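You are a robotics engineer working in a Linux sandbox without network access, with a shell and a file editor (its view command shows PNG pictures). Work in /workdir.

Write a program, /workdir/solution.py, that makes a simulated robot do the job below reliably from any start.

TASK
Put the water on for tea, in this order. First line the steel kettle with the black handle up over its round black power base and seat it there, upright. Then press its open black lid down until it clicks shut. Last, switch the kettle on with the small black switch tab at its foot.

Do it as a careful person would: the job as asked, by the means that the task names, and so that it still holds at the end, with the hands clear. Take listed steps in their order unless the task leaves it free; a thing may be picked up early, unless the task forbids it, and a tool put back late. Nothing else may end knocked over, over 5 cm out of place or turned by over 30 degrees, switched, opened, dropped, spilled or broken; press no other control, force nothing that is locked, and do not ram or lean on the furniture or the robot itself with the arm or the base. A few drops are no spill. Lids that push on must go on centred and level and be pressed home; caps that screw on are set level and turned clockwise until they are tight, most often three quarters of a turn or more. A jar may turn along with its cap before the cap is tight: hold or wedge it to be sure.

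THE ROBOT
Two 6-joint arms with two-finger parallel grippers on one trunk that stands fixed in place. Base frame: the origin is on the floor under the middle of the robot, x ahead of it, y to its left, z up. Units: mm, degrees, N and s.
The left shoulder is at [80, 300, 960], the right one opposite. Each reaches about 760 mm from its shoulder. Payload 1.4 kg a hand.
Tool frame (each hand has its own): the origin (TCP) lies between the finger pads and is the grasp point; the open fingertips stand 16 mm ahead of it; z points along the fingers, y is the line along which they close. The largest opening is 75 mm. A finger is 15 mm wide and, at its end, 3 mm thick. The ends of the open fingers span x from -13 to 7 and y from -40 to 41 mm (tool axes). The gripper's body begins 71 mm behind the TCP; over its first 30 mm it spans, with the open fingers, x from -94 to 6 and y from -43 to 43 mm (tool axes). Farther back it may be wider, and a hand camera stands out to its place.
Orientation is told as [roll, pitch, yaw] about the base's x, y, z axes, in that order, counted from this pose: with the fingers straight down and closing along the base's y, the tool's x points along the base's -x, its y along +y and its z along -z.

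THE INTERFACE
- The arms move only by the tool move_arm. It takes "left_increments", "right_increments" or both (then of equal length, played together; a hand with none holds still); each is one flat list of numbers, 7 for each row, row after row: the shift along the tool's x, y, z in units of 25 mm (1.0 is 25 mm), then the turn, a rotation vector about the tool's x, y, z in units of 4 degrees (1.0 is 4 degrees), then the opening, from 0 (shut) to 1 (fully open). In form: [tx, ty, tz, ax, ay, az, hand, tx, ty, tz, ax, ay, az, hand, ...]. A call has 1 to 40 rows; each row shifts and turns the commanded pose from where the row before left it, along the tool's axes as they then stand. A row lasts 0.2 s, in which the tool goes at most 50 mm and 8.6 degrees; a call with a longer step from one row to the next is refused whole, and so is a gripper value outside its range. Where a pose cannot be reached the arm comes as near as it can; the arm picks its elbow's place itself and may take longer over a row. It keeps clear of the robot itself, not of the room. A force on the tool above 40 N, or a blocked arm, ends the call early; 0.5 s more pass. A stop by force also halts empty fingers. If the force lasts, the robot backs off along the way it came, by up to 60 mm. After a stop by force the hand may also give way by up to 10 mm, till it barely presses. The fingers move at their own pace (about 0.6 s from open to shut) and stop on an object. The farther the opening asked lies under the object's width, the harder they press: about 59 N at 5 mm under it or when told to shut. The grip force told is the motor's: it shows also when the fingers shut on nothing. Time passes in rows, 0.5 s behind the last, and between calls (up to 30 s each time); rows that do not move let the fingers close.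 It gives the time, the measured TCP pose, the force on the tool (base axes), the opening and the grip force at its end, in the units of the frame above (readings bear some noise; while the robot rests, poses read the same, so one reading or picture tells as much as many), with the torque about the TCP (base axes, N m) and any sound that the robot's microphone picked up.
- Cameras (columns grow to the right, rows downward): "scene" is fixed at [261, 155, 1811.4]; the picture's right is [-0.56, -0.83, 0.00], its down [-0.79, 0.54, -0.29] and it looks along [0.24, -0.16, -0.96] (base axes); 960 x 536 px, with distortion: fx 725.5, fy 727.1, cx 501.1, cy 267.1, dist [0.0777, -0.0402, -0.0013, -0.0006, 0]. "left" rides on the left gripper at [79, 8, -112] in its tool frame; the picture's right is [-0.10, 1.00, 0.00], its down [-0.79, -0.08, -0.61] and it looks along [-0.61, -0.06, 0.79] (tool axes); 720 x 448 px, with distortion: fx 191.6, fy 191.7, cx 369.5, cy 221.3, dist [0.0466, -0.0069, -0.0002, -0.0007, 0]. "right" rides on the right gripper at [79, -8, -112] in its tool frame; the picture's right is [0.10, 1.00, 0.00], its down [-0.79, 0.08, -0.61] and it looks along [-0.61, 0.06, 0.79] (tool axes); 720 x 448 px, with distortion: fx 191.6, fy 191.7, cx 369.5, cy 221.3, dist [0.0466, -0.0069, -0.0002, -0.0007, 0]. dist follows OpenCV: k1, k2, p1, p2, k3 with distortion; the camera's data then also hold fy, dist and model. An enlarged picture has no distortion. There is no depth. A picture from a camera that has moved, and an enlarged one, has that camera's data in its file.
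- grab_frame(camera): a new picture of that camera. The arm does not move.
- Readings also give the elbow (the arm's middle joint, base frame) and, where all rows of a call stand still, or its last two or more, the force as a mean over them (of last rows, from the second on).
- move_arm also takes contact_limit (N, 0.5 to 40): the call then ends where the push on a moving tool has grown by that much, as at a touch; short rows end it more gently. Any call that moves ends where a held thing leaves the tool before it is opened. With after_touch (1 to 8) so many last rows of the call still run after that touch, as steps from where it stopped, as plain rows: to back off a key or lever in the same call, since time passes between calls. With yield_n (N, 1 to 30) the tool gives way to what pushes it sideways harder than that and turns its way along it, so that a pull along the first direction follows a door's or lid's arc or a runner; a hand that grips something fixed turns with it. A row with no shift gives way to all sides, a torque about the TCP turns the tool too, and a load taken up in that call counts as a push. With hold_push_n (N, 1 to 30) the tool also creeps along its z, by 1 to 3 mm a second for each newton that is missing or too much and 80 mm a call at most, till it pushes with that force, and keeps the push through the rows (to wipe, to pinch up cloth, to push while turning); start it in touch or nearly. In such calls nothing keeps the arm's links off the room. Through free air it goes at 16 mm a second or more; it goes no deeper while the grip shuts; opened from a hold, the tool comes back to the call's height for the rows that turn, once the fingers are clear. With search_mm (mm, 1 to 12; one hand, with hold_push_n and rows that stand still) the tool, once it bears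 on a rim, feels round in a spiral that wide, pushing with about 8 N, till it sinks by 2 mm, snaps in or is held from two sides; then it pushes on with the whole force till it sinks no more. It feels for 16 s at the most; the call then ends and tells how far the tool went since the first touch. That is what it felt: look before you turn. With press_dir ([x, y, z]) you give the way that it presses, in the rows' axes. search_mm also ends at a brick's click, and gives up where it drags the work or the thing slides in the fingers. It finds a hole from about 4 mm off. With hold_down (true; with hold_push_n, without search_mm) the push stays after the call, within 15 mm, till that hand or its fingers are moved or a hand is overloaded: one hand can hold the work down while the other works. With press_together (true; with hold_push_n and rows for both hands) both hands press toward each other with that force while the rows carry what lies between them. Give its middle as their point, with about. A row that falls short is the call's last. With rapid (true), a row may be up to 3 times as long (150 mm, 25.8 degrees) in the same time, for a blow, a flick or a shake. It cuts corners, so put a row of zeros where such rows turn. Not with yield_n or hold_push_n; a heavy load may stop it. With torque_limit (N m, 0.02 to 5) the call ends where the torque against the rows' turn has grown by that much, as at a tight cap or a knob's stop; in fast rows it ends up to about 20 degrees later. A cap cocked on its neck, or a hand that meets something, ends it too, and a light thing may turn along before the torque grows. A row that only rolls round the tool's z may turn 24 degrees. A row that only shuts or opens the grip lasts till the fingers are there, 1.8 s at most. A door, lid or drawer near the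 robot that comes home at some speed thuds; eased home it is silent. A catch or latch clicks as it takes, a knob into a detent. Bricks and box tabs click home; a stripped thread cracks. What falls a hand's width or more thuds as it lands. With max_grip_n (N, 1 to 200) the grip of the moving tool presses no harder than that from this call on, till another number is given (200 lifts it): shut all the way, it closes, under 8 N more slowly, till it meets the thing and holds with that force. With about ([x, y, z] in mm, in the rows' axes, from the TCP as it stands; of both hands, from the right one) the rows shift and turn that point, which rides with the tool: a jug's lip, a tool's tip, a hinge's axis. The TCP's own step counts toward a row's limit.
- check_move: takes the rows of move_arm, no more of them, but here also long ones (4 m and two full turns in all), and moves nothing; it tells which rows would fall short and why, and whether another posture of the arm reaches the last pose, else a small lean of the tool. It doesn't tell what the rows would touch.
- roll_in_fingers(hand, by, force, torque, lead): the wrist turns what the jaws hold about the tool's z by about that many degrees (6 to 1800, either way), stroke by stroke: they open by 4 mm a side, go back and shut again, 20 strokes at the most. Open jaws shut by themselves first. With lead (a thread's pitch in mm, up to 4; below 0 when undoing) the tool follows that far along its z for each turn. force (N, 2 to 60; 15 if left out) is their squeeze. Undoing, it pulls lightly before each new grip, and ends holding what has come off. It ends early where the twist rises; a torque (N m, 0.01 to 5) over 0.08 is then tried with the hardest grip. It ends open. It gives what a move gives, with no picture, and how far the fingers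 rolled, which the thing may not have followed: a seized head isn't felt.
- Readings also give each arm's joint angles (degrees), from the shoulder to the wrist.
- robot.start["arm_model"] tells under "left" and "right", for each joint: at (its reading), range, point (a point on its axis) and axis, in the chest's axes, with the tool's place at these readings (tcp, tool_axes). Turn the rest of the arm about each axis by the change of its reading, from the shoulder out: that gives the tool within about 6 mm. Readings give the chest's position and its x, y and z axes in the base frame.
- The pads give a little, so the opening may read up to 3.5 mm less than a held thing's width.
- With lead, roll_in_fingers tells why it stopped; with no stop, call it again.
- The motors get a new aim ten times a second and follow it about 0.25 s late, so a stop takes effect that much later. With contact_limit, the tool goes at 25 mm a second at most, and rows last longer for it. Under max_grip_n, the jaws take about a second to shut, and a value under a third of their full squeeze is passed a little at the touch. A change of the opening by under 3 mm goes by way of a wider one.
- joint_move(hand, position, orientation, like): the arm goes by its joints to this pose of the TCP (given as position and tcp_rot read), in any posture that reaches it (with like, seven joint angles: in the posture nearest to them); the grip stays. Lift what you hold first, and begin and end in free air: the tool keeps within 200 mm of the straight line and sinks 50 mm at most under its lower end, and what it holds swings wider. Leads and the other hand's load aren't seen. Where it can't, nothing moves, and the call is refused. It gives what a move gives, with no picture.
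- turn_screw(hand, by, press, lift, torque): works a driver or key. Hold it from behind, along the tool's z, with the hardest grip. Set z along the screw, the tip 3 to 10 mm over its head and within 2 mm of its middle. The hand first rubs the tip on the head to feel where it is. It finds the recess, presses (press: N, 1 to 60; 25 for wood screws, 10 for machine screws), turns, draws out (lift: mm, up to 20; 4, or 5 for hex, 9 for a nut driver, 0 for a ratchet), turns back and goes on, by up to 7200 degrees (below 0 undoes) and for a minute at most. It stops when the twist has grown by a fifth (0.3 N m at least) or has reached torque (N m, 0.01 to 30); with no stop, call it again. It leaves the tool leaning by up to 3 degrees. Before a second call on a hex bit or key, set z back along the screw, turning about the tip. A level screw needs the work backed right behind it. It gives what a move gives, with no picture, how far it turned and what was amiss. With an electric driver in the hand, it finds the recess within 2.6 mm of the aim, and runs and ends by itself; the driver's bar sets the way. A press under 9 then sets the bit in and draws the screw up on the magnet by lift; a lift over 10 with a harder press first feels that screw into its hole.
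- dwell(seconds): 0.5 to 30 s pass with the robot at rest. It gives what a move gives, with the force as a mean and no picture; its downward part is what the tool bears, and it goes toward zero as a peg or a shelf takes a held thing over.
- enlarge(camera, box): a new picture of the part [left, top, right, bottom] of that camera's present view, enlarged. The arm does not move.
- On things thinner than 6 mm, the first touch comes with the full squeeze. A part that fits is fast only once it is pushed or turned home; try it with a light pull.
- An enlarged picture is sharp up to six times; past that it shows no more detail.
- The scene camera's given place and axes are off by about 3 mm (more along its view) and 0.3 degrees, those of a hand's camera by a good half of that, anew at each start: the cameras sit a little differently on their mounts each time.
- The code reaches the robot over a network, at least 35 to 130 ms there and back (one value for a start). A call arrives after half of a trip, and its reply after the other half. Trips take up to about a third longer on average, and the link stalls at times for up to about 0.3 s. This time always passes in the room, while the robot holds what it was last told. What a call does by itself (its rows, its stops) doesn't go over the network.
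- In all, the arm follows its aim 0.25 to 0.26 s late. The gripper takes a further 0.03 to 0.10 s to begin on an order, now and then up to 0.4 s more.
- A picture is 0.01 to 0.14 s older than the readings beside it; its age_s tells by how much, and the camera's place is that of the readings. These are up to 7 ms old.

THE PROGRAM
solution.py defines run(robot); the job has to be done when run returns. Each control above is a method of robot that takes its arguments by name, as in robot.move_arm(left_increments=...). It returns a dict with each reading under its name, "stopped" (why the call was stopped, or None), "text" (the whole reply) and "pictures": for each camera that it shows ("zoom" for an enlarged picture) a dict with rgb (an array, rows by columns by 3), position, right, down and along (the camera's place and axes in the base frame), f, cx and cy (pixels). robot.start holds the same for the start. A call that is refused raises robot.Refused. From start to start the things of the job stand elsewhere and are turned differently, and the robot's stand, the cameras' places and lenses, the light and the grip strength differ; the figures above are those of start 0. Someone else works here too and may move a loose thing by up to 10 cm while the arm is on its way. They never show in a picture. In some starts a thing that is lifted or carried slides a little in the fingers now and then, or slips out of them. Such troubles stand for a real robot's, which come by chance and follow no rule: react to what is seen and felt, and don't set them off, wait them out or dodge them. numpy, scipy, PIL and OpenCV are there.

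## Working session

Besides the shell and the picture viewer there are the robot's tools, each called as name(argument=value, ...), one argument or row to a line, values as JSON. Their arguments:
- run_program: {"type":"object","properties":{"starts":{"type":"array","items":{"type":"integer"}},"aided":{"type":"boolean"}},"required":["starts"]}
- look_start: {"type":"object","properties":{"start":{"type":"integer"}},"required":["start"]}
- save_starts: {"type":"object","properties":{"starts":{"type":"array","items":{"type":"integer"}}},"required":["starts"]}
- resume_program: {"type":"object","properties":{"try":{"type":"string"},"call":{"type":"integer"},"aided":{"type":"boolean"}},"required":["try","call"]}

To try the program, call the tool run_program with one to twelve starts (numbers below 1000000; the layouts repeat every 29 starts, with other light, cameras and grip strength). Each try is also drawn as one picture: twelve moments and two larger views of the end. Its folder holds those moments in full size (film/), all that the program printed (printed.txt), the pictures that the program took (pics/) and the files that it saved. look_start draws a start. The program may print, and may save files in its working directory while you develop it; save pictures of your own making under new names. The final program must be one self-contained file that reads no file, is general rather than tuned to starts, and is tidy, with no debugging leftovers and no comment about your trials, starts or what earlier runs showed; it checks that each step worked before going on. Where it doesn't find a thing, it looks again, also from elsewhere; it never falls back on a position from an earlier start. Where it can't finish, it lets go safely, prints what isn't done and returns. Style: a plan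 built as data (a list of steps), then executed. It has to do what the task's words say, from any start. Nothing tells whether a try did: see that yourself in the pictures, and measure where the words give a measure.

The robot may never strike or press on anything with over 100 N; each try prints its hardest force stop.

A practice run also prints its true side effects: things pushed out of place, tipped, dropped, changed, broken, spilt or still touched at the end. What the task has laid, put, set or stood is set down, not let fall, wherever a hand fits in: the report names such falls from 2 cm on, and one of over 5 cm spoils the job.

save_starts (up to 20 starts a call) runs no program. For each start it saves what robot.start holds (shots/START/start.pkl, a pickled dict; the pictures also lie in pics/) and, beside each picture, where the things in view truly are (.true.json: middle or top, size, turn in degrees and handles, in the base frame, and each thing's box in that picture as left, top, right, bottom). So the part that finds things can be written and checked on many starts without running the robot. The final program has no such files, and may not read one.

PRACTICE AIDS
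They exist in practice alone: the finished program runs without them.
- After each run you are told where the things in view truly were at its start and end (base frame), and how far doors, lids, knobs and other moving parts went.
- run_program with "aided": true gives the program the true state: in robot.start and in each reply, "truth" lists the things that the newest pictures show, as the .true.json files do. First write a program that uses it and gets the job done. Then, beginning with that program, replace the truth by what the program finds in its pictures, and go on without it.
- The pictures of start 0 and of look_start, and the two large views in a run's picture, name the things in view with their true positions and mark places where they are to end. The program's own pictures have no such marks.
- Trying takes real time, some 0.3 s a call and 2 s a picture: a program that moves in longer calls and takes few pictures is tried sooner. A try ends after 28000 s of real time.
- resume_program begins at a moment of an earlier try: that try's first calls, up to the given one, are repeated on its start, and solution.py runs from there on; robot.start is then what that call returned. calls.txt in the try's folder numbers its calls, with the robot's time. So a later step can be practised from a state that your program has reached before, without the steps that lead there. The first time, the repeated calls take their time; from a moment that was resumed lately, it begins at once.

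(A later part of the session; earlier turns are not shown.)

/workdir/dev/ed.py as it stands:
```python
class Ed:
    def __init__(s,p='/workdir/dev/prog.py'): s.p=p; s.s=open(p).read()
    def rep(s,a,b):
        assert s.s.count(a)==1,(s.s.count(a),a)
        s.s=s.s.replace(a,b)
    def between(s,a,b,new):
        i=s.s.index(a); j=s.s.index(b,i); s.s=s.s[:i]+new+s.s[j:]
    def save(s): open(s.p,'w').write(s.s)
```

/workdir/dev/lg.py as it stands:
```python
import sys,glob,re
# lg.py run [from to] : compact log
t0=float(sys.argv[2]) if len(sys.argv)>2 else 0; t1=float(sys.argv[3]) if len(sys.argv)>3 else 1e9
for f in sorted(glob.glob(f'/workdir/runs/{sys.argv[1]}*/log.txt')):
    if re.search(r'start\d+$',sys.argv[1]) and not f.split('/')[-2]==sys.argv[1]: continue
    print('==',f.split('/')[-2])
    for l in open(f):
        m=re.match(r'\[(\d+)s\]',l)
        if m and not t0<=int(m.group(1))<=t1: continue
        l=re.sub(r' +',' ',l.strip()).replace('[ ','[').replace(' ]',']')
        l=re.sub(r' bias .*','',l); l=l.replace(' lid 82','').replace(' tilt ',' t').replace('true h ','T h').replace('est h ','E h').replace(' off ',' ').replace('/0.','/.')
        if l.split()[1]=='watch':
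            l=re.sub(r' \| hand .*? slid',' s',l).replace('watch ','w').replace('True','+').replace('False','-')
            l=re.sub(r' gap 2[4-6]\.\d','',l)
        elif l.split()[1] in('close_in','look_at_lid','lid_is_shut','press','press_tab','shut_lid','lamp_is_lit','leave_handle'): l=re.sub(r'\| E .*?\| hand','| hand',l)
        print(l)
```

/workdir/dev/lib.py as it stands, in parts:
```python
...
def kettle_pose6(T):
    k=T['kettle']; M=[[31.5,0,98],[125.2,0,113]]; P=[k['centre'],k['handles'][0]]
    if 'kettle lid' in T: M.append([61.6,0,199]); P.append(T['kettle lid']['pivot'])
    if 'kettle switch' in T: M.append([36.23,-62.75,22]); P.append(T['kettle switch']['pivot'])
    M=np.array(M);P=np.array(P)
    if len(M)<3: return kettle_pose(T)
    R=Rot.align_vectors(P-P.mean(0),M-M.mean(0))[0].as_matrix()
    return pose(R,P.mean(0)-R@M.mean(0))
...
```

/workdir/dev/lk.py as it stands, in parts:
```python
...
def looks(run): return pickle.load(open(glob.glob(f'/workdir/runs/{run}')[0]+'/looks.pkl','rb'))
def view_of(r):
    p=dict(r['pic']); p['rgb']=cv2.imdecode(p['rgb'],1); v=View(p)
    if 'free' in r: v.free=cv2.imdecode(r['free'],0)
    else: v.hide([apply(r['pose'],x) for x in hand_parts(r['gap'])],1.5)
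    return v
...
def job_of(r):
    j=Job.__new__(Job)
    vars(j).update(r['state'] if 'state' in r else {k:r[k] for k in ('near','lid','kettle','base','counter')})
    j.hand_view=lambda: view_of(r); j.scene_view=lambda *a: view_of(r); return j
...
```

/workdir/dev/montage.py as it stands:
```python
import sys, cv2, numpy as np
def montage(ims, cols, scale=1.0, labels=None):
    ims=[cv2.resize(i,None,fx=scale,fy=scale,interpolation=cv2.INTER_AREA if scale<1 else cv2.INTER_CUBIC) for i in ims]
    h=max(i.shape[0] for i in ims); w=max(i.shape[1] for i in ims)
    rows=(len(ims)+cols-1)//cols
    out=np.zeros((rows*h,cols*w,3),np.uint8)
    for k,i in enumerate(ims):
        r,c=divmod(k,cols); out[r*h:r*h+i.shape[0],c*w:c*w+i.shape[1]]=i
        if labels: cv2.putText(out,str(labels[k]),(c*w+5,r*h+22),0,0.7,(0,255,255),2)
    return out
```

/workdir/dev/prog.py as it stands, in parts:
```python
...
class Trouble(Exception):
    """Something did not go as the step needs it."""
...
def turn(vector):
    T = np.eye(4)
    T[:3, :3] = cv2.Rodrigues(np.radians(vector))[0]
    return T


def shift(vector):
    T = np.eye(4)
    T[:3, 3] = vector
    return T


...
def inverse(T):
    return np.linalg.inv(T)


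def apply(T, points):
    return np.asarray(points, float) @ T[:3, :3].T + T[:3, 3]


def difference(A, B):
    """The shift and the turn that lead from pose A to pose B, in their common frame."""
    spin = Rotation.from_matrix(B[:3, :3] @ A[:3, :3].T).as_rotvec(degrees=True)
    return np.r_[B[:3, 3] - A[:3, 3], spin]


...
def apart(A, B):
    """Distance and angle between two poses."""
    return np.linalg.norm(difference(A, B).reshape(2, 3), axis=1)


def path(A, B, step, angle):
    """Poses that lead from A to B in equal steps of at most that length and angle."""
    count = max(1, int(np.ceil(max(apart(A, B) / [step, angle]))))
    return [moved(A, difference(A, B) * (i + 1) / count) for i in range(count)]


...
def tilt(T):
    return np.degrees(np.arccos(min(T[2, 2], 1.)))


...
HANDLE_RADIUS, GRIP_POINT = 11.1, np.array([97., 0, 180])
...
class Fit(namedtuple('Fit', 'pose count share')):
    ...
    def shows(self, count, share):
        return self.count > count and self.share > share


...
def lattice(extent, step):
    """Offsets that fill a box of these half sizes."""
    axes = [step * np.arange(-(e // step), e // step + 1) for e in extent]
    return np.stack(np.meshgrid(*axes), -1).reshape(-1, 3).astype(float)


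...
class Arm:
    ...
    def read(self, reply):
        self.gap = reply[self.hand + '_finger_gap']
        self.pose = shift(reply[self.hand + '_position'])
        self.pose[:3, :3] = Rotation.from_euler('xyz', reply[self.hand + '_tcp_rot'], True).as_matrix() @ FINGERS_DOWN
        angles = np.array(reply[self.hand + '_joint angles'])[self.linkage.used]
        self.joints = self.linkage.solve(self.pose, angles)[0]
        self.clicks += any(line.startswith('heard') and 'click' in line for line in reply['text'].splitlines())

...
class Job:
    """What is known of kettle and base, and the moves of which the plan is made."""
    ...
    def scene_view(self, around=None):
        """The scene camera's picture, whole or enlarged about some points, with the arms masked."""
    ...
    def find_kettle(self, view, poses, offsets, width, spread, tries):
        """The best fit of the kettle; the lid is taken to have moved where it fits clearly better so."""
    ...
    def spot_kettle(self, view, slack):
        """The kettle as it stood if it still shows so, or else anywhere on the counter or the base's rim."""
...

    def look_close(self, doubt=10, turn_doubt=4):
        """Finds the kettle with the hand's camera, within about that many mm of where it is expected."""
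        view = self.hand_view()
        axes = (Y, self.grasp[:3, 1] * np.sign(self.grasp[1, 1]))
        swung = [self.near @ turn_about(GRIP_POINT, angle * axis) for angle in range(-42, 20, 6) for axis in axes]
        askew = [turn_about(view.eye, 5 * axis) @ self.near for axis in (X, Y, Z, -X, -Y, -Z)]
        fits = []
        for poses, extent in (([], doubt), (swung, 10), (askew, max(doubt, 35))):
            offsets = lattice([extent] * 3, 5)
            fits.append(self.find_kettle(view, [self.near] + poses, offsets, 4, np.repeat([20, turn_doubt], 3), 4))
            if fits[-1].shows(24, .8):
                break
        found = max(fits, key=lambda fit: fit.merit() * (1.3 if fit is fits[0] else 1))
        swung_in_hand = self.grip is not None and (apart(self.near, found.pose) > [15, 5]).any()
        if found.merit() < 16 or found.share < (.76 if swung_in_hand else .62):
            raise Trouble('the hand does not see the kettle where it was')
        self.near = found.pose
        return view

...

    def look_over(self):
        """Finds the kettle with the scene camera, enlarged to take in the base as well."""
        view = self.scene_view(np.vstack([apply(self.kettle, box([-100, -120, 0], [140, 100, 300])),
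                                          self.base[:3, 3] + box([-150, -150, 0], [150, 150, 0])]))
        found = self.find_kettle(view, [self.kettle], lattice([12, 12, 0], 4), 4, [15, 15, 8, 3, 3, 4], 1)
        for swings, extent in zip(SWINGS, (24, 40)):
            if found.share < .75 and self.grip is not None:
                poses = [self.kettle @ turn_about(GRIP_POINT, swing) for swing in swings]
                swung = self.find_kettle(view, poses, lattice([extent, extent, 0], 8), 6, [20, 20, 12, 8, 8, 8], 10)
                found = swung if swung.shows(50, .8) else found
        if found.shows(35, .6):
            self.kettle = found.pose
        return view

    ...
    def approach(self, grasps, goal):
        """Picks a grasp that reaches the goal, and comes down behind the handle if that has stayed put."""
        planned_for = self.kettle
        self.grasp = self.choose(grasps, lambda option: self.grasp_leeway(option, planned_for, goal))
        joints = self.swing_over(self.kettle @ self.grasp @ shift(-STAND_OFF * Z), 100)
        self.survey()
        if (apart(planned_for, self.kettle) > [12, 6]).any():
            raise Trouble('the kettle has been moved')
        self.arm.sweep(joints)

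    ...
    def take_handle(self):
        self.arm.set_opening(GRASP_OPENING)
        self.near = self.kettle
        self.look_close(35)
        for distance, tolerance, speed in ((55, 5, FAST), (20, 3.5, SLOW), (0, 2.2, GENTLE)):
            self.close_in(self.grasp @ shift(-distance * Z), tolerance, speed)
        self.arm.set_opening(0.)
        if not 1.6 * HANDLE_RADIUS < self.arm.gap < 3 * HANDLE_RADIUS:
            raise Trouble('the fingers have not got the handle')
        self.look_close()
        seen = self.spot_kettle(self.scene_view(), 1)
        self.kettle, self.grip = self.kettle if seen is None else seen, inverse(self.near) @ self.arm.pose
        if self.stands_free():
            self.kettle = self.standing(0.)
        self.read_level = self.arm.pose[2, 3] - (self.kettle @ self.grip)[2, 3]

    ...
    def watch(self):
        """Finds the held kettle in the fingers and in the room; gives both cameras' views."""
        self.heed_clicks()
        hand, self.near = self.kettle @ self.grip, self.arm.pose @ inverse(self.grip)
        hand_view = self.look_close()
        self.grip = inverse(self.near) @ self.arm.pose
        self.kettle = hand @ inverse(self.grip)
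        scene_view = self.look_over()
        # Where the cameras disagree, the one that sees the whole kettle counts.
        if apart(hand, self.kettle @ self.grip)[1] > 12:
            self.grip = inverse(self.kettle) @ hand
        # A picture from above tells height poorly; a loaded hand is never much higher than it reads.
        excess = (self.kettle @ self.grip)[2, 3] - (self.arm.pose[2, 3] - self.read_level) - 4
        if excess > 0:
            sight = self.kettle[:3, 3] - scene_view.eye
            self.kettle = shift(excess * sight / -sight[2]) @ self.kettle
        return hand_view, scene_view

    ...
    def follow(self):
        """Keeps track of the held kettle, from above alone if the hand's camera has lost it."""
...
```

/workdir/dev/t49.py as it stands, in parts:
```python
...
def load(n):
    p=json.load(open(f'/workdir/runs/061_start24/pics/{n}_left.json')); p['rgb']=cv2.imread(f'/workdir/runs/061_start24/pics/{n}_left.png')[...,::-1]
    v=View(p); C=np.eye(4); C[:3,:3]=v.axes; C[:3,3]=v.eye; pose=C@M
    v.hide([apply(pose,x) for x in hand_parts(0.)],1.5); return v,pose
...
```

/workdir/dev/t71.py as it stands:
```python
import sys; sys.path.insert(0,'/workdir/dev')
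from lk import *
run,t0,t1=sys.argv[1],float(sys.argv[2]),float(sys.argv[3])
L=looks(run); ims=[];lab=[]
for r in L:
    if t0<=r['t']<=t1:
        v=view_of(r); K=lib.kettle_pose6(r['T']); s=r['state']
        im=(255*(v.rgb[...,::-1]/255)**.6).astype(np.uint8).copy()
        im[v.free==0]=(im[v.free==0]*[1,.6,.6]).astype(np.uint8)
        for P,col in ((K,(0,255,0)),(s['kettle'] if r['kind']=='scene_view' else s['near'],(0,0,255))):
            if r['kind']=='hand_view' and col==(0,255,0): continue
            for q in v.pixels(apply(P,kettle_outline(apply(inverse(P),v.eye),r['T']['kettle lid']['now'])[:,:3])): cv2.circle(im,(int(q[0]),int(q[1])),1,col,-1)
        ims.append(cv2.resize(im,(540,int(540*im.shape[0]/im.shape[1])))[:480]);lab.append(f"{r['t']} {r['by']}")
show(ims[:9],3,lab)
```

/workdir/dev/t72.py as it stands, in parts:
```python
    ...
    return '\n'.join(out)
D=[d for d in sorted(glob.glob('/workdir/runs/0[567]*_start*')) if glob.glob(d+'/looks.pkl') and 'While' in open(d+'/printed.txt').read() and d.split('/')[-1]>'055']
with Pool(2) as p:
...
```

run_program(
  starts=[20,0,8,11,3,22],
  aided=true,
)

```text
start 20: the program ran to its end; ended at 358 s after 369 calls; force stops 0; side effects: none; picture: runs/075_start20/film.png
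truly, at the start (base frame, mm): kettle middle [516.0, -42.0, 858.0], turned 157.0 degrees; kettle base top [660.0, 190.0, 777.0], turned -45.0 degrees; kettle lid middle [496.0, -34.0, 1016.0], turned to 81.8 degrees (shut 0.0, open 82.0); kettle switch middle [532.0, 56.0, 782.0], turned to 0.0 degrees (shut 0.0, open 14.0); kettle base middle [660.0, 190.0, 771.0], turned 45.0 degrees; gym card middle [676.0, -209.0, 761.0], turned -130.0 degrees; library card middle [729.0, -262.0, 761.0], turned -135.0 degrees; old drive middle [799.0, -318.0, 765.0], turned -50.0 degrees; card shredder power button middle [822.0, -182.0, 930.0], slid to -0.0 (shut 0.0, open 2.0)
truly, at the end (base frame, mm): kettle middle [637.0, 170.0, 874.0], turned -145.0 degrees; kettle base top [660.0, 190.0, 777.0], turned -45.0 degrees; kettle lid middle [660.0, 186.0, 975.0], turned to -0.0 degrees (shut 0.0, open 82.0); kettle switch middle [562.0, 235.0, 789.0], turned to 14.0 degrees (shut 0.0, open 14.0); kettle base middle [660.0, 190.0, 771.0], turned 45.0 degrees; gym card middle [676.0, -209.0, 761.0], turned -130.0 degrees; library card middle [729.0, -262.0, 761.0], turned -135.0 degrees
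truly, parts that move: kettle lid turns from 0 (shut) to 82 (open) degrees: 81.8 at the start, -0 to 82 on the way, -0 at the end; kettle switch turns from 0 (shut) to 14 (open) degrees: 0 at the start, 0 to 14 on the way, 14 at the end; card shredder power button slides from 0 (shut) to 2 (open) mm: -0 at the start, -0 to -0 on the way, -0 at the end
While trying to seat the kettle on its base: the kettle has slid in the fingers.
While trying to seat the kettle on its base: left on the rim on purpose.
While trying to seat the kettle on its base: the lid has fallen shut.
The kettle is on its base, shut and switched on.

start 0: the program ran to its end; ended at 198 s after 209 calls; force stops 0; side effects: none; picture: runs/075_start0/film.png
truly, at the start (base frame, mm): kettle middle [522.0, -43.0, 858.0], turned -135.0 degrees; kettle base top [627.0, 175.0, 777.0], turned -145.0 degrees; kettle lid middle [507.0, -58.0, 1016.0], turned to 81.8 degrees (shut 0.0, open 82.0); kettle switch middle [436.0, 9.0, 782.0], turned to 0.0 degrees (shut 0.0, open 14.0); kettle base middle [627.0, 175.0, 771.0], turned -55.0 degrees; gym card middle [639.0, -173.0, 761.0], turned -130.0 degrees; library card middle [692.0, -226.0, 761.0], turned -135.0 degrees; old drive middle [764.0, -283.0, 765.0], turned -50.0 degrees; card shredder power button middle [787.0, -146.0, 930.0], slid to -0.0 (shut 0.0, open 2.0)
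truly, at the end (base frame, mm): kettle middle [601.0, 156.0, 874.0], turned -147.0 degrees; kettle lid middle [625.0, 171.0, 975.0], turned to -0.0 degrees (shut 0.0, open 82.0); kettle switch middle [529.0, 223.0, 789.0], turned to 14.0 degrees (shut 0.0, open 14.0); kettle base middle [627.0, 175.0, 771.0], turned -55.0 degrees; gym card middle [639.0, -173.0, 761.0], turned -130.0 degrees; library card middle [692.0, -226.0, 761.0], turned -135.0 degrees
truly, parts that move: kettle lid turns from 0 (shut) to 82 (open) degrees: 81.8 at the start, -0 to 82 on the way, -0 at the end; kettle switch turns from 0 (shut) to 14 (open) degrees: 0 at the start, 0 to 14 on the way, 14 at the end; card shredder power button slides from 0 (shut) to 2 (open) mm: -0 at the start, -0 to -0 on the way, -0 at the end; drive dock erase button slides from 0 (shut) to 2 (open) mm: -0 at the start, -0 to -0 on the way, -0 at the end
While trying to seat the kettle on its base: left on the rim on purpose.
The kettle is on its base, shut and switched on.

start 8: the program ran to its end; ended at 318 s after 311 calls; force stops 0; side effects: none; picture: runs/075_start8/film.png
truly, at the start (base frame, mm): kettle middle [555.0, -76.0, 858.0], turned -135.0 degrees; kettle base top [723.0, 160.0, 777.0], turned 48.0 degrees; kettle lid middle [540.0, -92.0, 1016.0], turned to 81.8 degrees (shut 0.0, open 82.0); kettle switch middle [469.0, -25.0, 782.0], turned to 0.0 degrees (shut 0.0, open 14.0); gym card middle [672.0, -206.0, 761.0], turned -130.0 degrees; library card middle [725.0, -259.0, 761.0], turned -135.0 degrees; kettle base middle [723.0, 160.0, 771.0], turned 138.0 degrees; old drive middle [799.0, -318.0, 765.0], turned -50.0 degrees; card shredder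 power button middle [822.0, -182.0, 930.0], slid to -0.0 (shut 0.0, open 2.0)
truly, at the end (base frame, mm): kettle middle [698.0, 139.0, 874.0], turned -149.0 degrees; kettle lid middle [722.0, 153.0, 975.0], turned to -0.0 degrees (shut 0.0, open 82.0); kettle switch middle [629.0, 209.0, 789.0], turned to 14.0 degrees (shut 0.0, open 14.0); kettle base middle [723.0, 160.0, 771.0], turned 138.0 degrees; gym card middle [672.0, -206.0, 761.0], turned -130.0 degrees; library card middle [725.0, -259.0, 761.0], turned -135.0 degrees; card shredder middle [834.0, -85.0, 860.0], turned -45.0 degrees
truly, parts that move: kettle lid turns from 0 (shut) to 82 (open) degrees: 81.8 at the start, -0 to 81.9 on the way, -0 at the end; kettle switch turns from 0 (shut) to 14 (open) degrees: 0 at the start, 0 to 14 on the way, 14 at the end; card shredder power button slides from 0 (shut) to 2 (open) mm: -0 at the start, -0 to -0 on the way, -0 at the end; drive dock erase button slides from 0 (shut) to 2 (open) mm: -0 at the start, -0 to -0 on the way, -0 at the end
While trying to seat the kettle on its base: left on the rim on purpose.
While trying to seat the kettle on its base: the kettle has slid in the fingers.
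While trying to seat the kettle on its base: the lid has fallen shut.
The kettle is on its base, shut and switched on.

start 11: the program ran to its end; ended at 267 s after 253 calls; force stops 0; side effects: none; picture: runs/075_start11/film.png
truly, at the start (base frame, mm): kettle middle [493.0, -84.0, 858.0], turned -135.0 degrees; kettle base top [629.0, 137.0, 777.0], turned -86.0 degrees; kettle lid middle [478.0, -100.0, 1016.0], turned to 81.8 degrees (shut 0.0, open 82.0); kettle switch middle [407.0, -33.0, 782.0], turned to 0.0 degrees (shut 0.0, open 14.0); gym card middle [610.0, -214.0, 761.0], turned -130.0 degrees; library card middle [663.0, -267.0, 761.0], turned -135.0 degrees; kettle base middle [629.0, 137.0, 771.0], turned 4.0 degrees; old drive middle [728.0, -318.0, 765.0], turned -50.0 degrees; card shredder power button middle [752.0, -182.0, 930.0], slid to -0.0 (shut 0.0, open 2.0); card shredder middle [764.0, -85.0, 860.0], turned -45.0 degrees; backup drive middle [799.0, -389.0, 765.0], turned -45.0 degrees
truly, at the end (base frame, mm): kettle middle [603.0, 122.0, 874.0], turned -150.0 degrees; kettle lid middle [627.0, 136.0, 975.0], turned to -0.0 degrees (shut 0.0, open 82.0); kettle switch middle [535.0, 193.0, 789.0], turned to 14.0 degrees (shut 0.0, open 14.0); kettle base middle [629.0, 137.0, 771.0], turned 3.0 degrees; gym card middle [610.0, -214.0, 761.0], turned -130.0 degrees; library card middle [663.0, -267.0, 761.0], turned -135.0 degrees; old drive middle [728.0, -318.0, 765.0], turned -50.0 degrees; card shredder middle [764.0, -85.0, 860.0], turned -45.0 degrees
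truly, parts that move: kettle lid turns from 0 (shut) to 82 (open) degrees: 81.8 at the start, -0 to 82 on the way, -0 at the end; kettle switch turns from 0 (shut) to 14 (open) degrees: 0 at the start, 0 to 14 on the way, 14 at the end; card shredder power button slides from 0 (shut) to 2 (open) mm: -0 at the start, -0 to -0 on the way, -0 at the end; drive dock erase button slides from 0 (shut) to 2 (open) mm: -0 at the start, -0 to -0 on the way, -0 at the end
While trying to seat the kettle on its base: left on the rim on purpose.
The kettle is on its base, shut and switched on.

start 3: the program ran to its end; ended at 279 s after 280 calls; force stops 0; side effects: none; picture: runs/075_start3/film.png
truly, at the start (base frame, mm): kettle middle [550.0, 77.0, 858.0], turned -149.0 degrees; kettle base top [733.0, 267.0, 777.0], turned -125.0 degrees; kettle lid middle [532.0, 66.0, 1016.0], turned to 81.8 degrees (shut 0.0, open 82.0); kettle switch middle [480.0, 148.0, 782.0], turned to 0.0 degrees (shut 0.0, open 14.0); gym card middle [665.0, -127.0, 761.0], turned -130.0 degrees; kettle base middle [733.0, 267.0, 771.0], turned -35.0 degrees; library card middle [718.0, -180.0, 761.0], turned -135.0 degrees; old drive middle [799.0, -247.0, 765.0], turned -50.0 degrees
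truly, at the end (base frame, mm): kettle middle [712.0, 245.0, 874.0], turned -137.0 degrees; kettle lid middle [733.0, 264.0, 975.0], turned to -0.0 degrees (shut 0.0, open 82.0); kettle switch middle [630.0, 299.0, 789.0], turned to 14.0 degrees (shut 0.0, open 14.0); kettle base middle [733.0, 267.0, 771.0], turned -35.0 degrees
truly, parts that move: kettle lid turns from 0 (shut) to 82 (open) degrees: 81.8 at the start, -0 to 82 on the way, -0 at the end; kettle switch turns from 0 (shut) to 14 (open) degrees: 0 at the start, 0 to 14 on the way, 14 at the end; card shredder power button slides from 0 (shut) to 2 (open) mm: -0 at the start, -0 to -0 on the way, -0 at the end; drive dock erase button slides from 0 (shut) to 2 (open) mm: -0 at the start, -0 to -0 on the way, -0 at the end
While trying to seat the kettle on its base: left on the rim on purpose.
The kettle is on its base, shut and switched on.

start 22: the program ran to its end; ended at 263 s after 245 calls; force stops 0; side effects: none; picture: runs/075_start22/film.png
truly, at the start (base frame, mm): kettle middle [576.0, -65.0, 858.0], turned -132.0 degrees; kettle base top [735.0, 151.0, 777.0], turned 135.0 degrees; kettle lid middle [562.0, -81.0, 1016.0], turned to 81.8 degrees (shut 0.0, open 82.0); kettle switch middle [489.0, -18.0, 782.0], turned to 0.0 degrees (shut 0.0, open 14.0); gym card middle [669.0, -202.0, 761.0], turned -130.0 degrees; library card middle [722.0, -255.0, 761.0], turned -135.0 degrees; kettle base middle [735.0, 151.0, 771.0], turned -136.0 degrees; old drive middle [799.0, -318.0, 765.0], turned -50.0 degrees; card shredder power button middle [822.0, -182.0, 930.0], slid to -0.0 (shut 0.0, open 2.0)
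truly, at the end (base frame, mm): kettle middle [708.0, 132.0, 874.0], turned -146.0 degrees; kettle lid middle [731.0, 148.0, 975.0], turned to -0.0 degrees (shut 0.0, open 82.0); kettle switch middle [635.0, 199.0, 789.0], turned to 14.0 degrees (shut 0.0, open 14.0); kettle base middle [735.0, 151.0, 771.0], turned -136.0 degrees; gym card middle [669.0, -202.0, 761.0], turned -130.0 degrees; card shredder middle [834.0, -85.0, 860.0], turned -45.0 degrees; library card middle [722.0, -255.0, 761.0], turned -135.0 degrees
truly, parts that move: kettle lid turns from 0 (shut) to 82 (open) degrees: 81.8 at the start, -0 to 82 on the way, -0 at the end; kettle switch turns from 0 (shut) to 14 (open) degrees: 0 at the start, 0 to 14 on the way, 14 at the end; card shredder power button slides from 0 (shut) to 2 (open) mm: -0 at the start, -0 to -0 on the way, -0 at the end; drive dock erase button slides from 0 (shut) to 2 (open) mm: -0 at the start, -0 to -0 on the way, -0 at the end
While trying to seat the kettle on its base: left on the rim on purpose.
While trying to seat the kettle on its base: the lid has fallen shut.
The kettle is on its base, shut and switched on.
```

```bash
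cd /workdir; for s in 20 0 8 11 3 22; do echo == $s; python3 dev/lg.py 075_start$s | grep -E "approach|is_seated True|TROUBLE|lift_lid" | sed -E 's/K[0-9]+\/[0-9.]+ ?//g; s/\| E h[^|]*\] (grasp|\|)/\1/; s/ q \[.*//; s/\| hand.*//' | cut -c1-140; done
```

```text
== 20
[16s] approach | T h-0 t0.2 [-115.1 -244.6] grasp [0]
[32s] carry_kettle TROUBLE the kettle has slid in the fingers LID=0 | T h42 t34.4 [-178.8 -183.6] lid -0 
[108s] lift_lid | T h-0 t0.1 [-142.4 -223.7] 
[122s] approach | T h-0 t0.1 [-142.4 -223.7] 
[150s] carry_kettle TROUBLE left on the rim on purpose | T h15 t11.9 [-70.9 -108.8] lid -0 
[191s] approach | T h15 t11.8 [-71.9 -109.] lid -0 
[217s] carry_kettle TROUBLE the lid has fallen shut | T h25 t10.8 [-80.5 -108.] lid -0 
[271s] lift_lid | T h0 t0.1 [-95.1 -172.4] 
[286s] approach | T h0 t0.1 [-95.1 -172.4] 
[322s] is_seated True B43/.96 | T h16 t0.1 [1.8 -1.7] 
== 0
[18s] approach | T h0 t0.1 [-82.9 -196.] grasp [0]
[46s] carry_kettle TROUBLE left on the rim on purpose | T h15 t12.1 [-55. -112.9] lid 81 
[72s] approach | T h16 t12.6 [-54.3 -113.3] 
[118s] approach | T h0 t0.1 [-80.5 -201.5] 
[156s] is_seated True B42/.98 | T h16 t0.1 [0.6 -1.8] 
== 8
[18s] approach | T h-0 t0.1 [-146. -213.6] grasp [0]
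[47s] carry_kettle TROUBLE left on the rim on purpose | T h15 t12.2 [-76.7 -98.5] lid -0 
[79s] approach | T h15 t12.2 [-76.7 -98.5] lid -0 
[93s] carry_kettle TROUBLE the kettle has slid in the fingers LID=0 | T h20 t11.0 [-89.3 -98.3] lid -0 
[109s] wTROUBLE the hand does not see the kettle where it was | T h42 t11.6 [-94.9 -92.7] lid -0 | E h48 t11.8/.0 [-97.1 -94.9] s [-2.9 2. -
[113s] wTROUBLE the hand does not see the kettle where it was | T h51 t11.8 [-108.9 -123.5] lid -0 | E h55 t11.7/.0 [-112.2 -127.9] s [-2.8 
[117s] wTROUBLE the hand does not see the kettle where it was | T h44 t12.8 [-124.2 -150.1] lid -0 | E h48 t12.5/.0 [-128.6 -153.2] s [-2.8 
[143s] leave_handle TROUBLE the hand does not see the kettle where it was | T h0 t0.2 [-121. -150.4] lid -0 
[143s] put_down TROUBLE the hand does not see the kettle where it was | T h0 t0.2 [-121. -150.4] lid -0 
[157s] approach | T h0 t0.2 [-121. -150.4] lid -0 
[171s] carry_kettle TROUBLE the lid has fallen shut | T h4 t2.0 [-129.1 -148.6] lid -0 
[218s] lift_lid | T h-0 t0.1 [-126.6 -148.3] lid 76 
[228s] approach | T h-0 t0.1 [-126.6 -148.3] lid 76 
[271s] is_seated True B42/.95 | T h16 t0.1 [2.4 -4.4] 
== 11
[19s] approach | T h0 t0.2 [-113.9 -198.8] grasp [1]
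[46s] carry_kettle TROUBLE left on the rim on purpose | T h16 t12.8 [-64.7 -101.] lid -0 
[81s] approach | T h17 t13.3 [-64.4 -102.] lid -0 
[170s] lift_lid | T h-0 t0.1 [-117. -207.7] 
[181s] approach | T h-0 t0.1 [-117. -207.7] 
[220s] is_seated True B43/.98 | T h16 t0.1 [1. 1.] 
== 3
[20s] approach | T h0 t0.1 [-155.6 -173.4] grasp [0]
[50s] carry_kettle TROUBLE left on the rim on purpose | T h22 t12.4 [-62.8 -73.7] lid -0 
[86s] approach | T h21 t16.8 [-63.1 -73.9] lid -0 
[177s] lift_lid | T h0 t0.1 [-156.2 -193.7] 
[187s] approach | T h0 t0.1 [-156.2 -193.7] 
[230s] is_seated True B40/.95 | T h16 t0.1 [2.4 -0.2] 
== 22
[19s] approach | T h-0 t0.0 [-137.4 -192.8] grasp [0]
[49s] carry_kettle TROUBLE left on the rim on purpose | T h16 t12.2 [-78.7 -95.7] lid -0 
[85s] approach | T h16 t12.6 [-78.9 -95.4] lid -0 
[111s] carry_kettle TROUBLE the lid has fallen shut | T h21 t11.9 [-88.6 -92.2] lid -0 
[169s] lift_lid | T h0 t0.2 [-126.3 -152.8] 
[178s] approach | T h0 t0.2 [-126.3 -152.8] 
[219s] is_seated True B39/.91 | T h16 t0.1 [-1. -1.3] 
```

```bash
cd /workdir; python3 dev/lg.py 075_start8 46 172 | cut -c1-215; python3 dev/t71.py 075_start8 86 110
```

```text
== 075_start8
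[47s] reply ['heard: click']
[47s] set_down | T h15 t12.2 [-76.7 -98.5] lid -0 | E h13 t2.0/.0 [-89.2 -105.4] | hand [90.6 -3.7 179.9]
[47s] LEFT ON RIM | T h15 t12.2 [-76.7 -98.5] lid -0 | E h13 t2.0/.0 [-89.2 -105.4] | hand [90.6 -3.7 179.9]
[47s] carry_kettle TROUBLE left on the rim on purpose | T h15 t12.2 [-76.7 -98.5] lid -0 | E h13 t2.0/.0 [-89.2 -105.4] | hand [90.6 -3.7 179.9]
[51s] let_go | T h15 t12.2 [-76.7 -98.5] lid -0 | E h13 t2.0/.0 [-89.2 -105.4] | hand [162. -64.5 193.5]
[51s] survey K64/.72 K107/.96 b61/.90 | T h15 t12.2 [-76.7 -98.5] lid -0 | E h22 t13.1/.0 [-78.3 -101.2] | hand [162. -64.5 193.5]
[51s] is_seated False | T h15 t12.2 [-76.7 -98.5] lid -0 | E h22 t13.1/.0 [-78.3 -101.2] | hand [145.6 -71. 227.9]
[59s] survey K65/.73 K107/.97 b57/.84 | T h15 t12.2 [-76.7 -98.5] lid -0 | E h22 t13.1/.0 [-78.5 -101.7] | hand [145.6 -71. 227.9]
[70s] survey K65/.73 K108/.97 b61/.90 | T h15 t12.2 [-76.7 -98.5] lid -0 | E h21 t13.1/.0 [-78.7 -101.7] | hand [124.1 -104.9 382.1]
[79s] approach | T h15 t12.2 [-76.7 -98.5] lid -0 | E h21 t13.1/.0 [-78.7 -101.7] | hand [166.3 -64.9 196.2] grasp [0] q [48. 31. 132. -70. 134. 71.]
[83s] close_in K94/.94 K96/.98 | T h15 t12.2 [-76.7 -98.5] lid -0 | hand [133.8 -37.3 188.9]
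[84s] close_in K92/.94 | T h15 t12.2 [-76.7 -98.5] lid -0 | hand [107.8 -13.4 183.3]
[86s] close_in K85/.92 | T h15 t12.2 [-76.7 -98.5] lid -0 | hand [95.4 -0.1 179.5]
[88s] take_handle K63/.88 K59/.84 K92/.86 LID=82 | T h16 t12.2 [-82.6 -98.] lid -0 | E h5 t9.6/.0 [-84.1 -100.5] | hand [91.4 -1.5 178.3] slid [-2.2 0.9 -9.] gap 25.8 F 50.1
[93s] lift_kettle | T h17 t10.6 [-89.5 -99.1] lid -0 | E h17 t9.8/.0 [-86.2 -96.] | hand [88.3 -1.5 190.] slid [-2.2 0.9 -9.] gap 25.9 F 50.6
[93s] carry_kettle TROUBLE the kettle has slid in the fingers K62/.86 LID=0 K58/.73 K60/.83 | T h20 t11.0 [-89.3 -98.3] lid -0 | E h23 t10.8/.0 [-92.4 -102.1] | hand [90.4 -1. 180.2] slid [-3.4 1.5 -26.] gap 25.9 F 
[93s] wK32/.48 K57/.84 K44/.54 K61/.85 | T h19 t10.5 [-89.7 -99.3] lid -0 | E h23 t10.8/.0 [-92.2 -102.4] s [-3.3 1.6 -26.2] F 50.6
[93s] wK32/.48 K59/.84 K57/.73 K61/.85 | T h20 t10.7 [-89.6 -98.9] lid -0 | E h23 t10.8/.0 [-91.9 -102.7] s [-3.2 1.6 -26.4] F 50.6
[102s] wK28/.30 K61/.85 K59/.65 K61/.79 K60/.86 | T h38 t11.5 [-91.9 -94.7] lid -0 | E h42 t11.5/.0 [-94.5 -98.9] s [-2.9 2. -38.5] F 50.1
[109s] wTROUBLE the hand does not see the kettle where it was K24/.28 K28/.29 K36/.55 | T h42 t11.6 [-94.9 -92.7] lid -0 | E h48 t11.8/.0 [-97.1 -94.9] s [-2.9 2. -38.5] F 50.0
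[113s] wTROUBLE the hand does not see the kettle where it was K65/.87 K31/.31 K28/.36 K36/.57 | T h51 t11.8 [-108.9 -123.5] lid -0 | E h55 t11.7/.0 [-112.2 -127.9] s [-2.8 1.9 -37.5] F 49.6
[117s] wTROUBLE the hand does not see the kettle where it was K67/.85 K29/.29 K30/.41 K38/.58 | T h44 t12.8 [-124.2 -150.1] lid -0 | E h48 t12.5/.0 [-128.6 -153.2] s [-2.8 2.1 -36.9] F 50.2
[143s] leave_handle TROUBLE the hand does not see the kettle where it was K74/.73 K75/.73 K75/.73 K69/.72 K69/.72 K69/.72 K21/.26 K28/.34 K25/.46 | T h0 t0.2 [-121. -150.4] lid -0 | hand [89.8 -39.3 170.8]
[143s] put_down TROUBLE the hand does not see the kettle where it was | T h0 t0.2 [-121. -150.4] lid -0 | E h2 t0.5/.0 [-126.9 -154.6] | hand [89.8 -39.3 170.8]
[150s] let_go | T h0 t0.2 [-121. -150.4] lid -0 | E h2 t0.5/.0 [-126.9 -154.6] | hand [100. -132. 180.9]
[150s] survey K111/.87 LID=82 K121/.95 b61/.68 | T h0 t0.2 [-121. -150.4] lid -0 | E h12 t1.2/.0 [-123.2 -153.8] | hand [100. -132. 180.9]
[150s] is_seated False | T h0 t0.2 [-121. -150.4] lid -0 | E h12 t1.2/.0 [-123.2 -153.8] | hand [171.7 -69.1 174.1]
[153s] survey K113/.97 b59/.66 | T h0 t0.2 [-121. -150.4] lid -0 | E h5 t0.9/.0 [-122.6 -153.4] | hand [171.7 -69.1 174.1]
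[155s] survey K122/.99 LID=0 b63/.70 | T h0 t0.2 [-121. -150.4] lid -0 | E h4 t1.1/.0 [-123.1 -153.4] | hand [153.9 -104.4 389.8]
[157s] approach | T h0 t0.2 [-121. -150.4] lid -0 | E h4 t1.1/.0 [-123.1 -153.4] | hand [163.7 -63.6 184.2] grasp [0] q [55. 27. 121. -39. 145. 93.]
[160s] close_in K94/.97 K97/.99 | T h0 t0.2 [-121. -150.4] lid -0 | hand [134.6 -37.6 190.8]
[163s] close_in K93/.96 | T h0 t0.2 [-121. -150.4] lid -0 | hand [109.1 -14.5 183.6]
[166s] close_in K90/.95 | T h0 t0.2 [-121. -150.4] lid -0 | hand [97.2 -0.4 178.9]
[168s] take_handle K82/.91 K74/.99 | T h-0 t0.0 [-122.4 -149.8] lid -0 | E h0 t0.0/.0 [-123.4 -153.1] | hand [91.4 -4.1 178.5] slid [-1.8 1.5 -1.2] gap 25.8 F 50.0
[171s] lift_kettle | T h2 t2.0 [-129.1 -148.7] lid -0 | E h11 t1.4/.0 [-125.5 -145.3] | hand [88. -5.5 189.5] slid [-1.8 1.5 -1.2] gap 25.5 F 50.1
[171s] carry_kettle TROUBLE the lid has fallen shut K80/.89 K78/1.00 | T h4 t2.0 [-129.1 -148.6] lid -0 | E h7 t1.5/.0 [-131.2 -152.8] | hand [91. -4.1 178.5] slid [-2.5 2.8 -1.3] gap 25.5 F 50.1
[171s] wK79/.88 K78/1.00 | T h4 t2.0 [-129.1 -148.6] lid -0 | E h7 t1.4/.0 [-130.9 -152.9] s [-2.4 2.8 -1.3] F 50.1
[171s] wK79/.88 K80/1.00 | T h4 t2.2 [-129.2 -149.6] lid -0 | E h7 t1.4/.0 [-130.8 -153.] s [-2.4 2.9 -1.3] F 50.1
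```

View /workdir/view/mp.png

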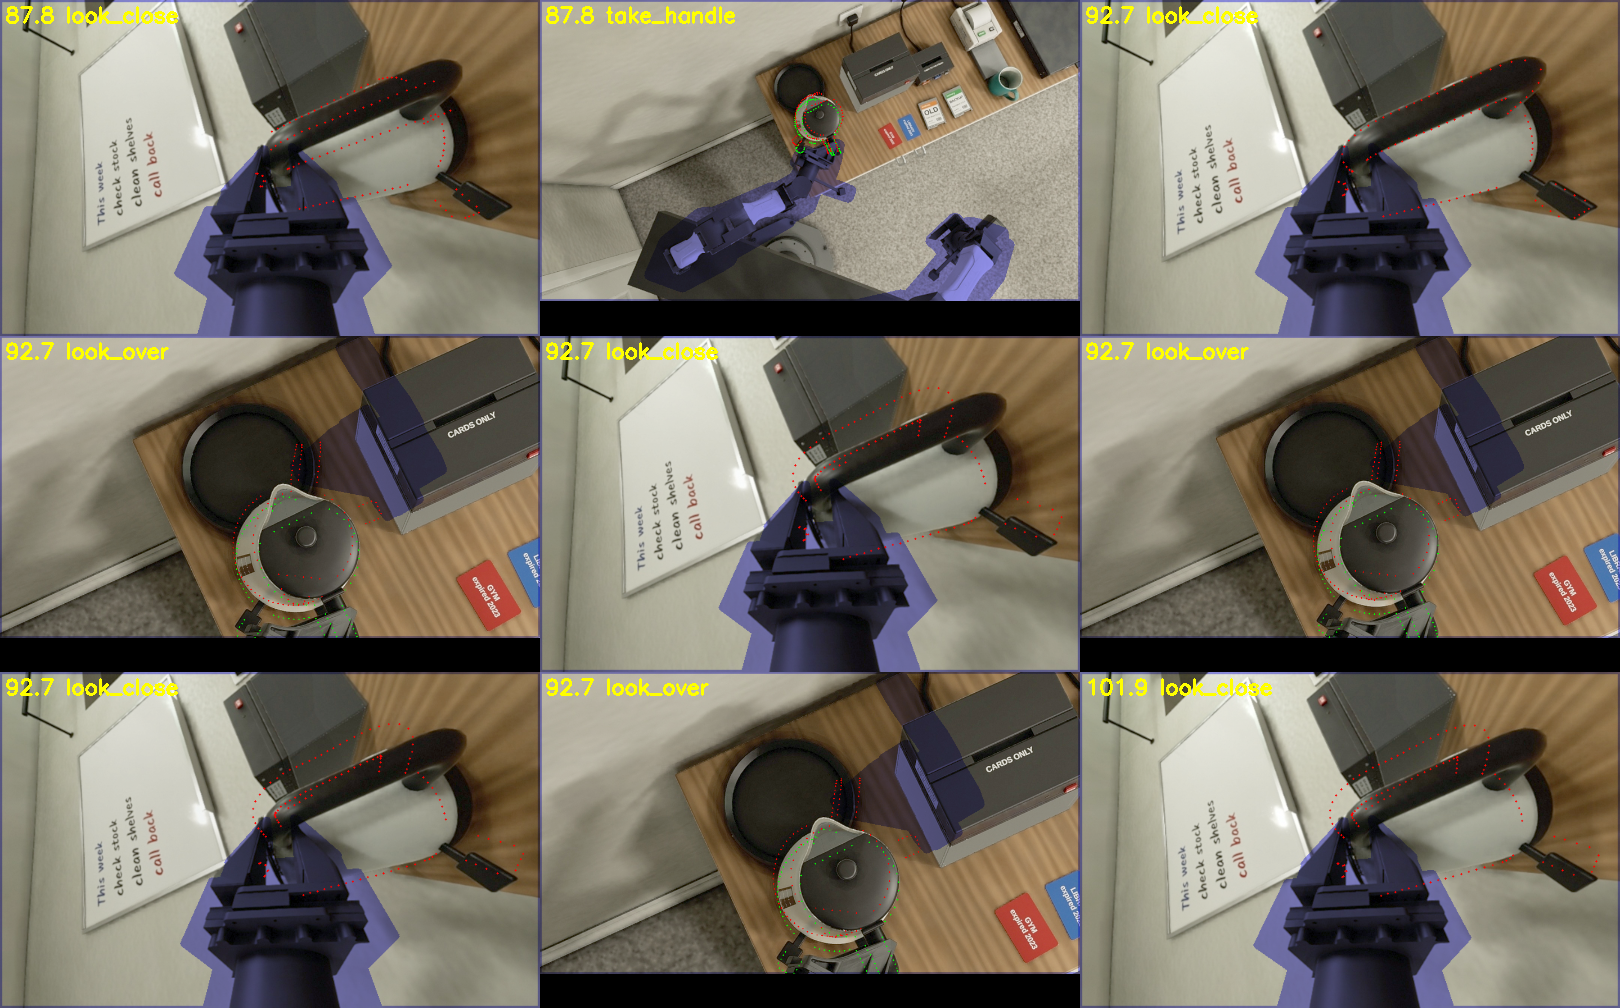

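```bash
cd /workdir; python3 - <<'E'
import sys; sys.path.insert(0,'dev')
from ed import Ed
e=Ed()
e.rep("""        seen = self.spot_kettle(self.scene_view(), 1)
        self.kettle, self.grip = self.kettle if seen is None else seen, inverse(self.near) @ self.arm.pose
""","""        self.look_past_hand()
        self.grip = inverse(self.near) @ self.arm.pose
""")
e.rep('''    def look_over(self):''','''    def look_past_hand(self):
        """Finds the kettle from above while the hand hides its handle, so only about as it was turned."""
        poses = [self.kettle @ turn(yaw * Z) for yaw in (0, 8, -8, 16, -16)]
        found = self.find_kettle(self.scene_view(), poses, lattice([40, 40, 0], 5), 4, [30, 30, 8, 3, 3, 8], 2)
        if found.shows(45, .65):
            self.kettle = found.pose

    def look_over(self):''')
e.rep("""        # Where the cameras disagree, the one that sees the whole kettle counts.
        if apart(hand, self.kettle @ self.grip)[1] > 12:
""","""        # Where the cameras disagree on how the kettle hangs, the one that sees all of it counts.
        if tilt(self.grip @ inverse(hand) @ self.kettle) > 12:
""")
e.rep("""        planned_for = self.kettle
""","""        planned_for, lid = self.kettle, self.lid
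""")
e.rep("""        if (apart(planned_for, self.kettle) > [12, 6]).any():
            raise Trouble('the kettle has been moved')""","""        if (apart(planned_for, self.kettle) > [12, 6]).any() or self.lid != lid:
            raise Trouble('the kettle is no longer as it was')""")
e.save()
E
awk 'length>120' dev/prog.py
cat > dev/t74.py <<'E'
import sys,time,re; sys.path.insert(0,'/workdir/dev')
from lk import *
from multiprocessing import Pool
cv2.setNumThreads(1)
def one(d):
    try: L=pickle.load(open(d+'/looks.pkl','rb'))
    except Exception: return []
    out=[]
    for r in L:
        if r.get('by')!='take_handle' or 'kettle lid' not in r['T']: continue
        K=lib.kettle_pose6(r['T']); j=job_of(r); fits=[]
        def f(*x): fits.append(Job.find_kettle(j,*x)); return fits[-1]
        j.find_kettle=f; lid=j.lid
        j.look_past_hand(); d6=difference(K,j.kettle); d0=difference(K,r['state']['kettle'])
        out.append((d[-13:],r['t'],round(np.hypot(*(d6-d0)[:2]),1),round(np.hypot(*d6[:2]),1),round(np.hypot(*d6[3:5]),1),round(d6[5],1),fits[0].count,round(fits[0].share,2),lid,j.lid,round(r['T']['kettle lid']['now'])))
    return out
D=[d for d in sorted(glob.glob('/workdir/runs/0[567]*_start*')) if glob.glob(d+'/looks.pkl')]
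with Pool(2) as p: A=sum(p.map(one,D),[])
print(len(A)); M=np.array([a[2:] for a in A],float); print(np.percentile(abs(M[:,:6]),[0,50,95,100],axis=0))
for a in A:
    if a[3]>12 or a[4]>2 or abs(a[5])>4 or a[7]<.8 or abs(a[9]-a[10])>20: print(*a)
E
timeout 560 python3 dev/t74.py
```

```text
165
[[  0.    1.1   0.1   0.   15.    0.2]
 [  1.    6.1   0.4   0.3  96.    1. ]
 [  4.4  12.5   1.2   1.2 120.6   1. ]
 [ 38.9  96.8   2.2  11.1 130.    1. ]]
s/053_start91 49.2 0.0 74.2 0.6 2.4 15 0.25 82.0 82.0 82
s/053_start95 46.5 0.0 96.8 0.3 -11.1 32 0.41 82.0 82.0 82
/054_start103 41.0 0.7 12.5 0.4 -0.4 113 0.96 82.0 82.0 82
/054_start103 144.5 0.6 12.5 0.6 0.0 87 0.97 82.0 82.0 82
s/054_start98 119.2 4.6 16.4 2.2 1.0 88 0.98 82.0 82.0 82
/055_start103 42.4 0.3 12.6 0.4 -0.5 113 0.96 82.0 82.0 82
/055_start103 136.7 1.0 13.1 0.5 -1.0 122 0.9 82.0 82.0 82
/055_start106 124.9 1.0 5.7 0.3 -0.0 93 0.79 82.0 82.0 82
/059_start131 76.3 0.4 12.3 1.2 0.4 95 0.98 82.0 82.0 82
s/065_start25 37.8 0.7 14.4 0.3 -0.3 107 1.0 82.0 82.0 82
s/065_start25 103.8 0.7 15.4 0.6 -0.1 91 1.0 82.0 82.0 82
s/075_start11 27.6 6.1 12.7 2.1 -0.4 87 0.95 82.0 82.0 82
```

```bash
cd /workdir; python3 - <<'E'
import sys; sys.path.insert(0,'dev')
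from ed import Ed
e=Ed()
e.rep("""        poses = [self.kettle @ turn(yaw * Z) for yaw in (0, 8, -8, 16, -16)]
""","""        at_hand = shift((self.near - self.kettle)[:3, 3] * [1, 1, 0]) @ self.kettle
        poses = [self.kettle] + [at_hand @ turn(yaw * Z) for yaw in range(-16, 17, 8)]
""")
e.save()
E
timeout 560 python3 dev/t74.py
cat > dev/t75.py <<'E'
# replays follow() on the first pictures after each slip
import sys,time,re,types; sys.path.insert(0,'/workdir/dev')
from lk import *
from multiprocessing import Pool
cv2.setNumThreads(1)
def one(d):
    try: L=pickle.load(open(d+'/looks.pkl','rb'))
    except Exception: return ''
    out=[]; armed=True
    for i,r in enumerate(L):
        if r['state']['grip'] is None: armed=True; continue
        if not armed or r['by']!='look_close': continue
        s=next((x for x in L[i:i+4] if x['by']=='look_over'),None)
        if s is None or 'kettle lid' not in s['T'] or r['gap']<18: continue
        K=lib.kettle_pose6(s['T']); j=job_of(r); a=apart(K,j.kettle)
        if a[1]<13: continue
        armed=False; lid=s['T']['kettle lid']['now']
        j.arm=types.SimpleNamespace(pose=r['pose'],gap=r['gap'],clicks=int(lid<5)); j.scene_view=lambda *a: view_of(s)
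        fits=[]
        def f(*x): fits.append(Job.find_kettle(j,*x)); return fits[-1]
        j.find_kettle=f; hand=j.kettle@j.grip; k0=j.kettle
        j.follow(); e=apart(K,j.kettle); D=inverse(k0)@K
        out.append(f"{d[-12:]} {r['t']} lid {lid:.0f} swing {difference(np.eye(4),D)[3:].round()} at grip {(apply(D,GRIP_POINT)-GRIP_POINT).round()} err {e} hand {apart(hand,j.kettle@j.grip).round()} "+' '.join(f'{x.count}/{x.share:.2f}' for x in fits)+(' BAD' if (e>[20,6]).any() else ''))
    return '\n'.join(out)
D=[d for d in sorted(glob.glob('/workdir/runs/0[567]*_start*')) if glob.glob(d+'/looks.pkl') and 'While' in open(d+'/printed.txt').read() and d.split('/')[-1]>'055']
with Pool(2) as p:
    for s in p.imap(one,D):
        if s: print(re.sub(' +',' ',s),flush=True)
E
```

```text
165
[[  0.1   1.1   0.1   0.   51.    0.8]
 [  1.    6.1   0.4   0.3  96.    1. ]
 [  4.6  12.2   1.2   1.  120.6   1. ]
 [ 98.2  16.4   2.2   3.2 130.    1. ]]
/054_start103 41.0 0.7 12.5 0.4 -0.4 113 0.96 82.0 82.0 82
/054_start103 144.5 0.6 12.5 0.6 0.0 87 0.97 82.0 82.0 82
s/054_start98 119.2 4.6 16.4 2.2 1.0 88 0.98 82.0 82.0 82
/055_start103 42.4 0.3 12.6 0.4 -0.5 113 0.96 82.0 82.0 82
/055_start103 136.7 1.0 13.1 0.5 -1.0 122 0.9 82.0 82.0 82
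/055_start106 124.9 1.0 5.7 0.3 -0.0 93 0.79 82.0 82.0 82
/059_start131 76.3 0.4 12.3 1.2 0.4 95 0.98 82.0 82.0 82
s/065_start25 37.8 0.7 14.4 0.3 -0.3 107 1.0 82.0 82.0 82
s/065_start25 103.8 0.7 15.4 0.6 -0.1 91 1.0 82.0 82.0 82
s/075_start11 27.6 6.4 13.0 2.1 -0.4 89 0.98 82.0 82.0 82
```

```bash
cd /workdir; timeout 570 python3 dev/t75.py > view/t75.txt; wc -l view/t75.txt; grep BAD view/t75.txt; grep -v BAD view/t75.txt | sed -E 's/.*(swing .*hand \[[^]]*\]).*/\1/' | head -50
```

```text
0 view/t75.txtmultiprocessing.pool.RemoteTraceback: 
"""
Traceback (most recent call last):
  File "/workdir/dev/t75.py", line 22, in one
    j.follow(); e=apart(K,j.kettle); D=inverse(k0)@K
    ~~~~~~~~^^
  File "/workdir/dev/prog.py", line 1066, in follow
    self.watch()
    ~~~~~~~~~~^^
  File "/workdir/dev/prog.py", line 990, in watch
    excess = (self.kettle @ self.grip)[2, 3] - (self.arm.pose[2, 3] - self.read_level) - 4
                                                                      ^^^^^^^^^^^^^^^
AttributeError: 'Job' object has no attribute 'read_level'
"""

The above exception was the direct cause of the following exception:

Traceback (most recent call last):
  File "/workdir/dev/t75.py", line 27, in <module>
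    for s in p.imap(one,D):
             ~~~~~~^^^^^^^
AttributeError: 'Job' object has no attribute 'read_level'
```

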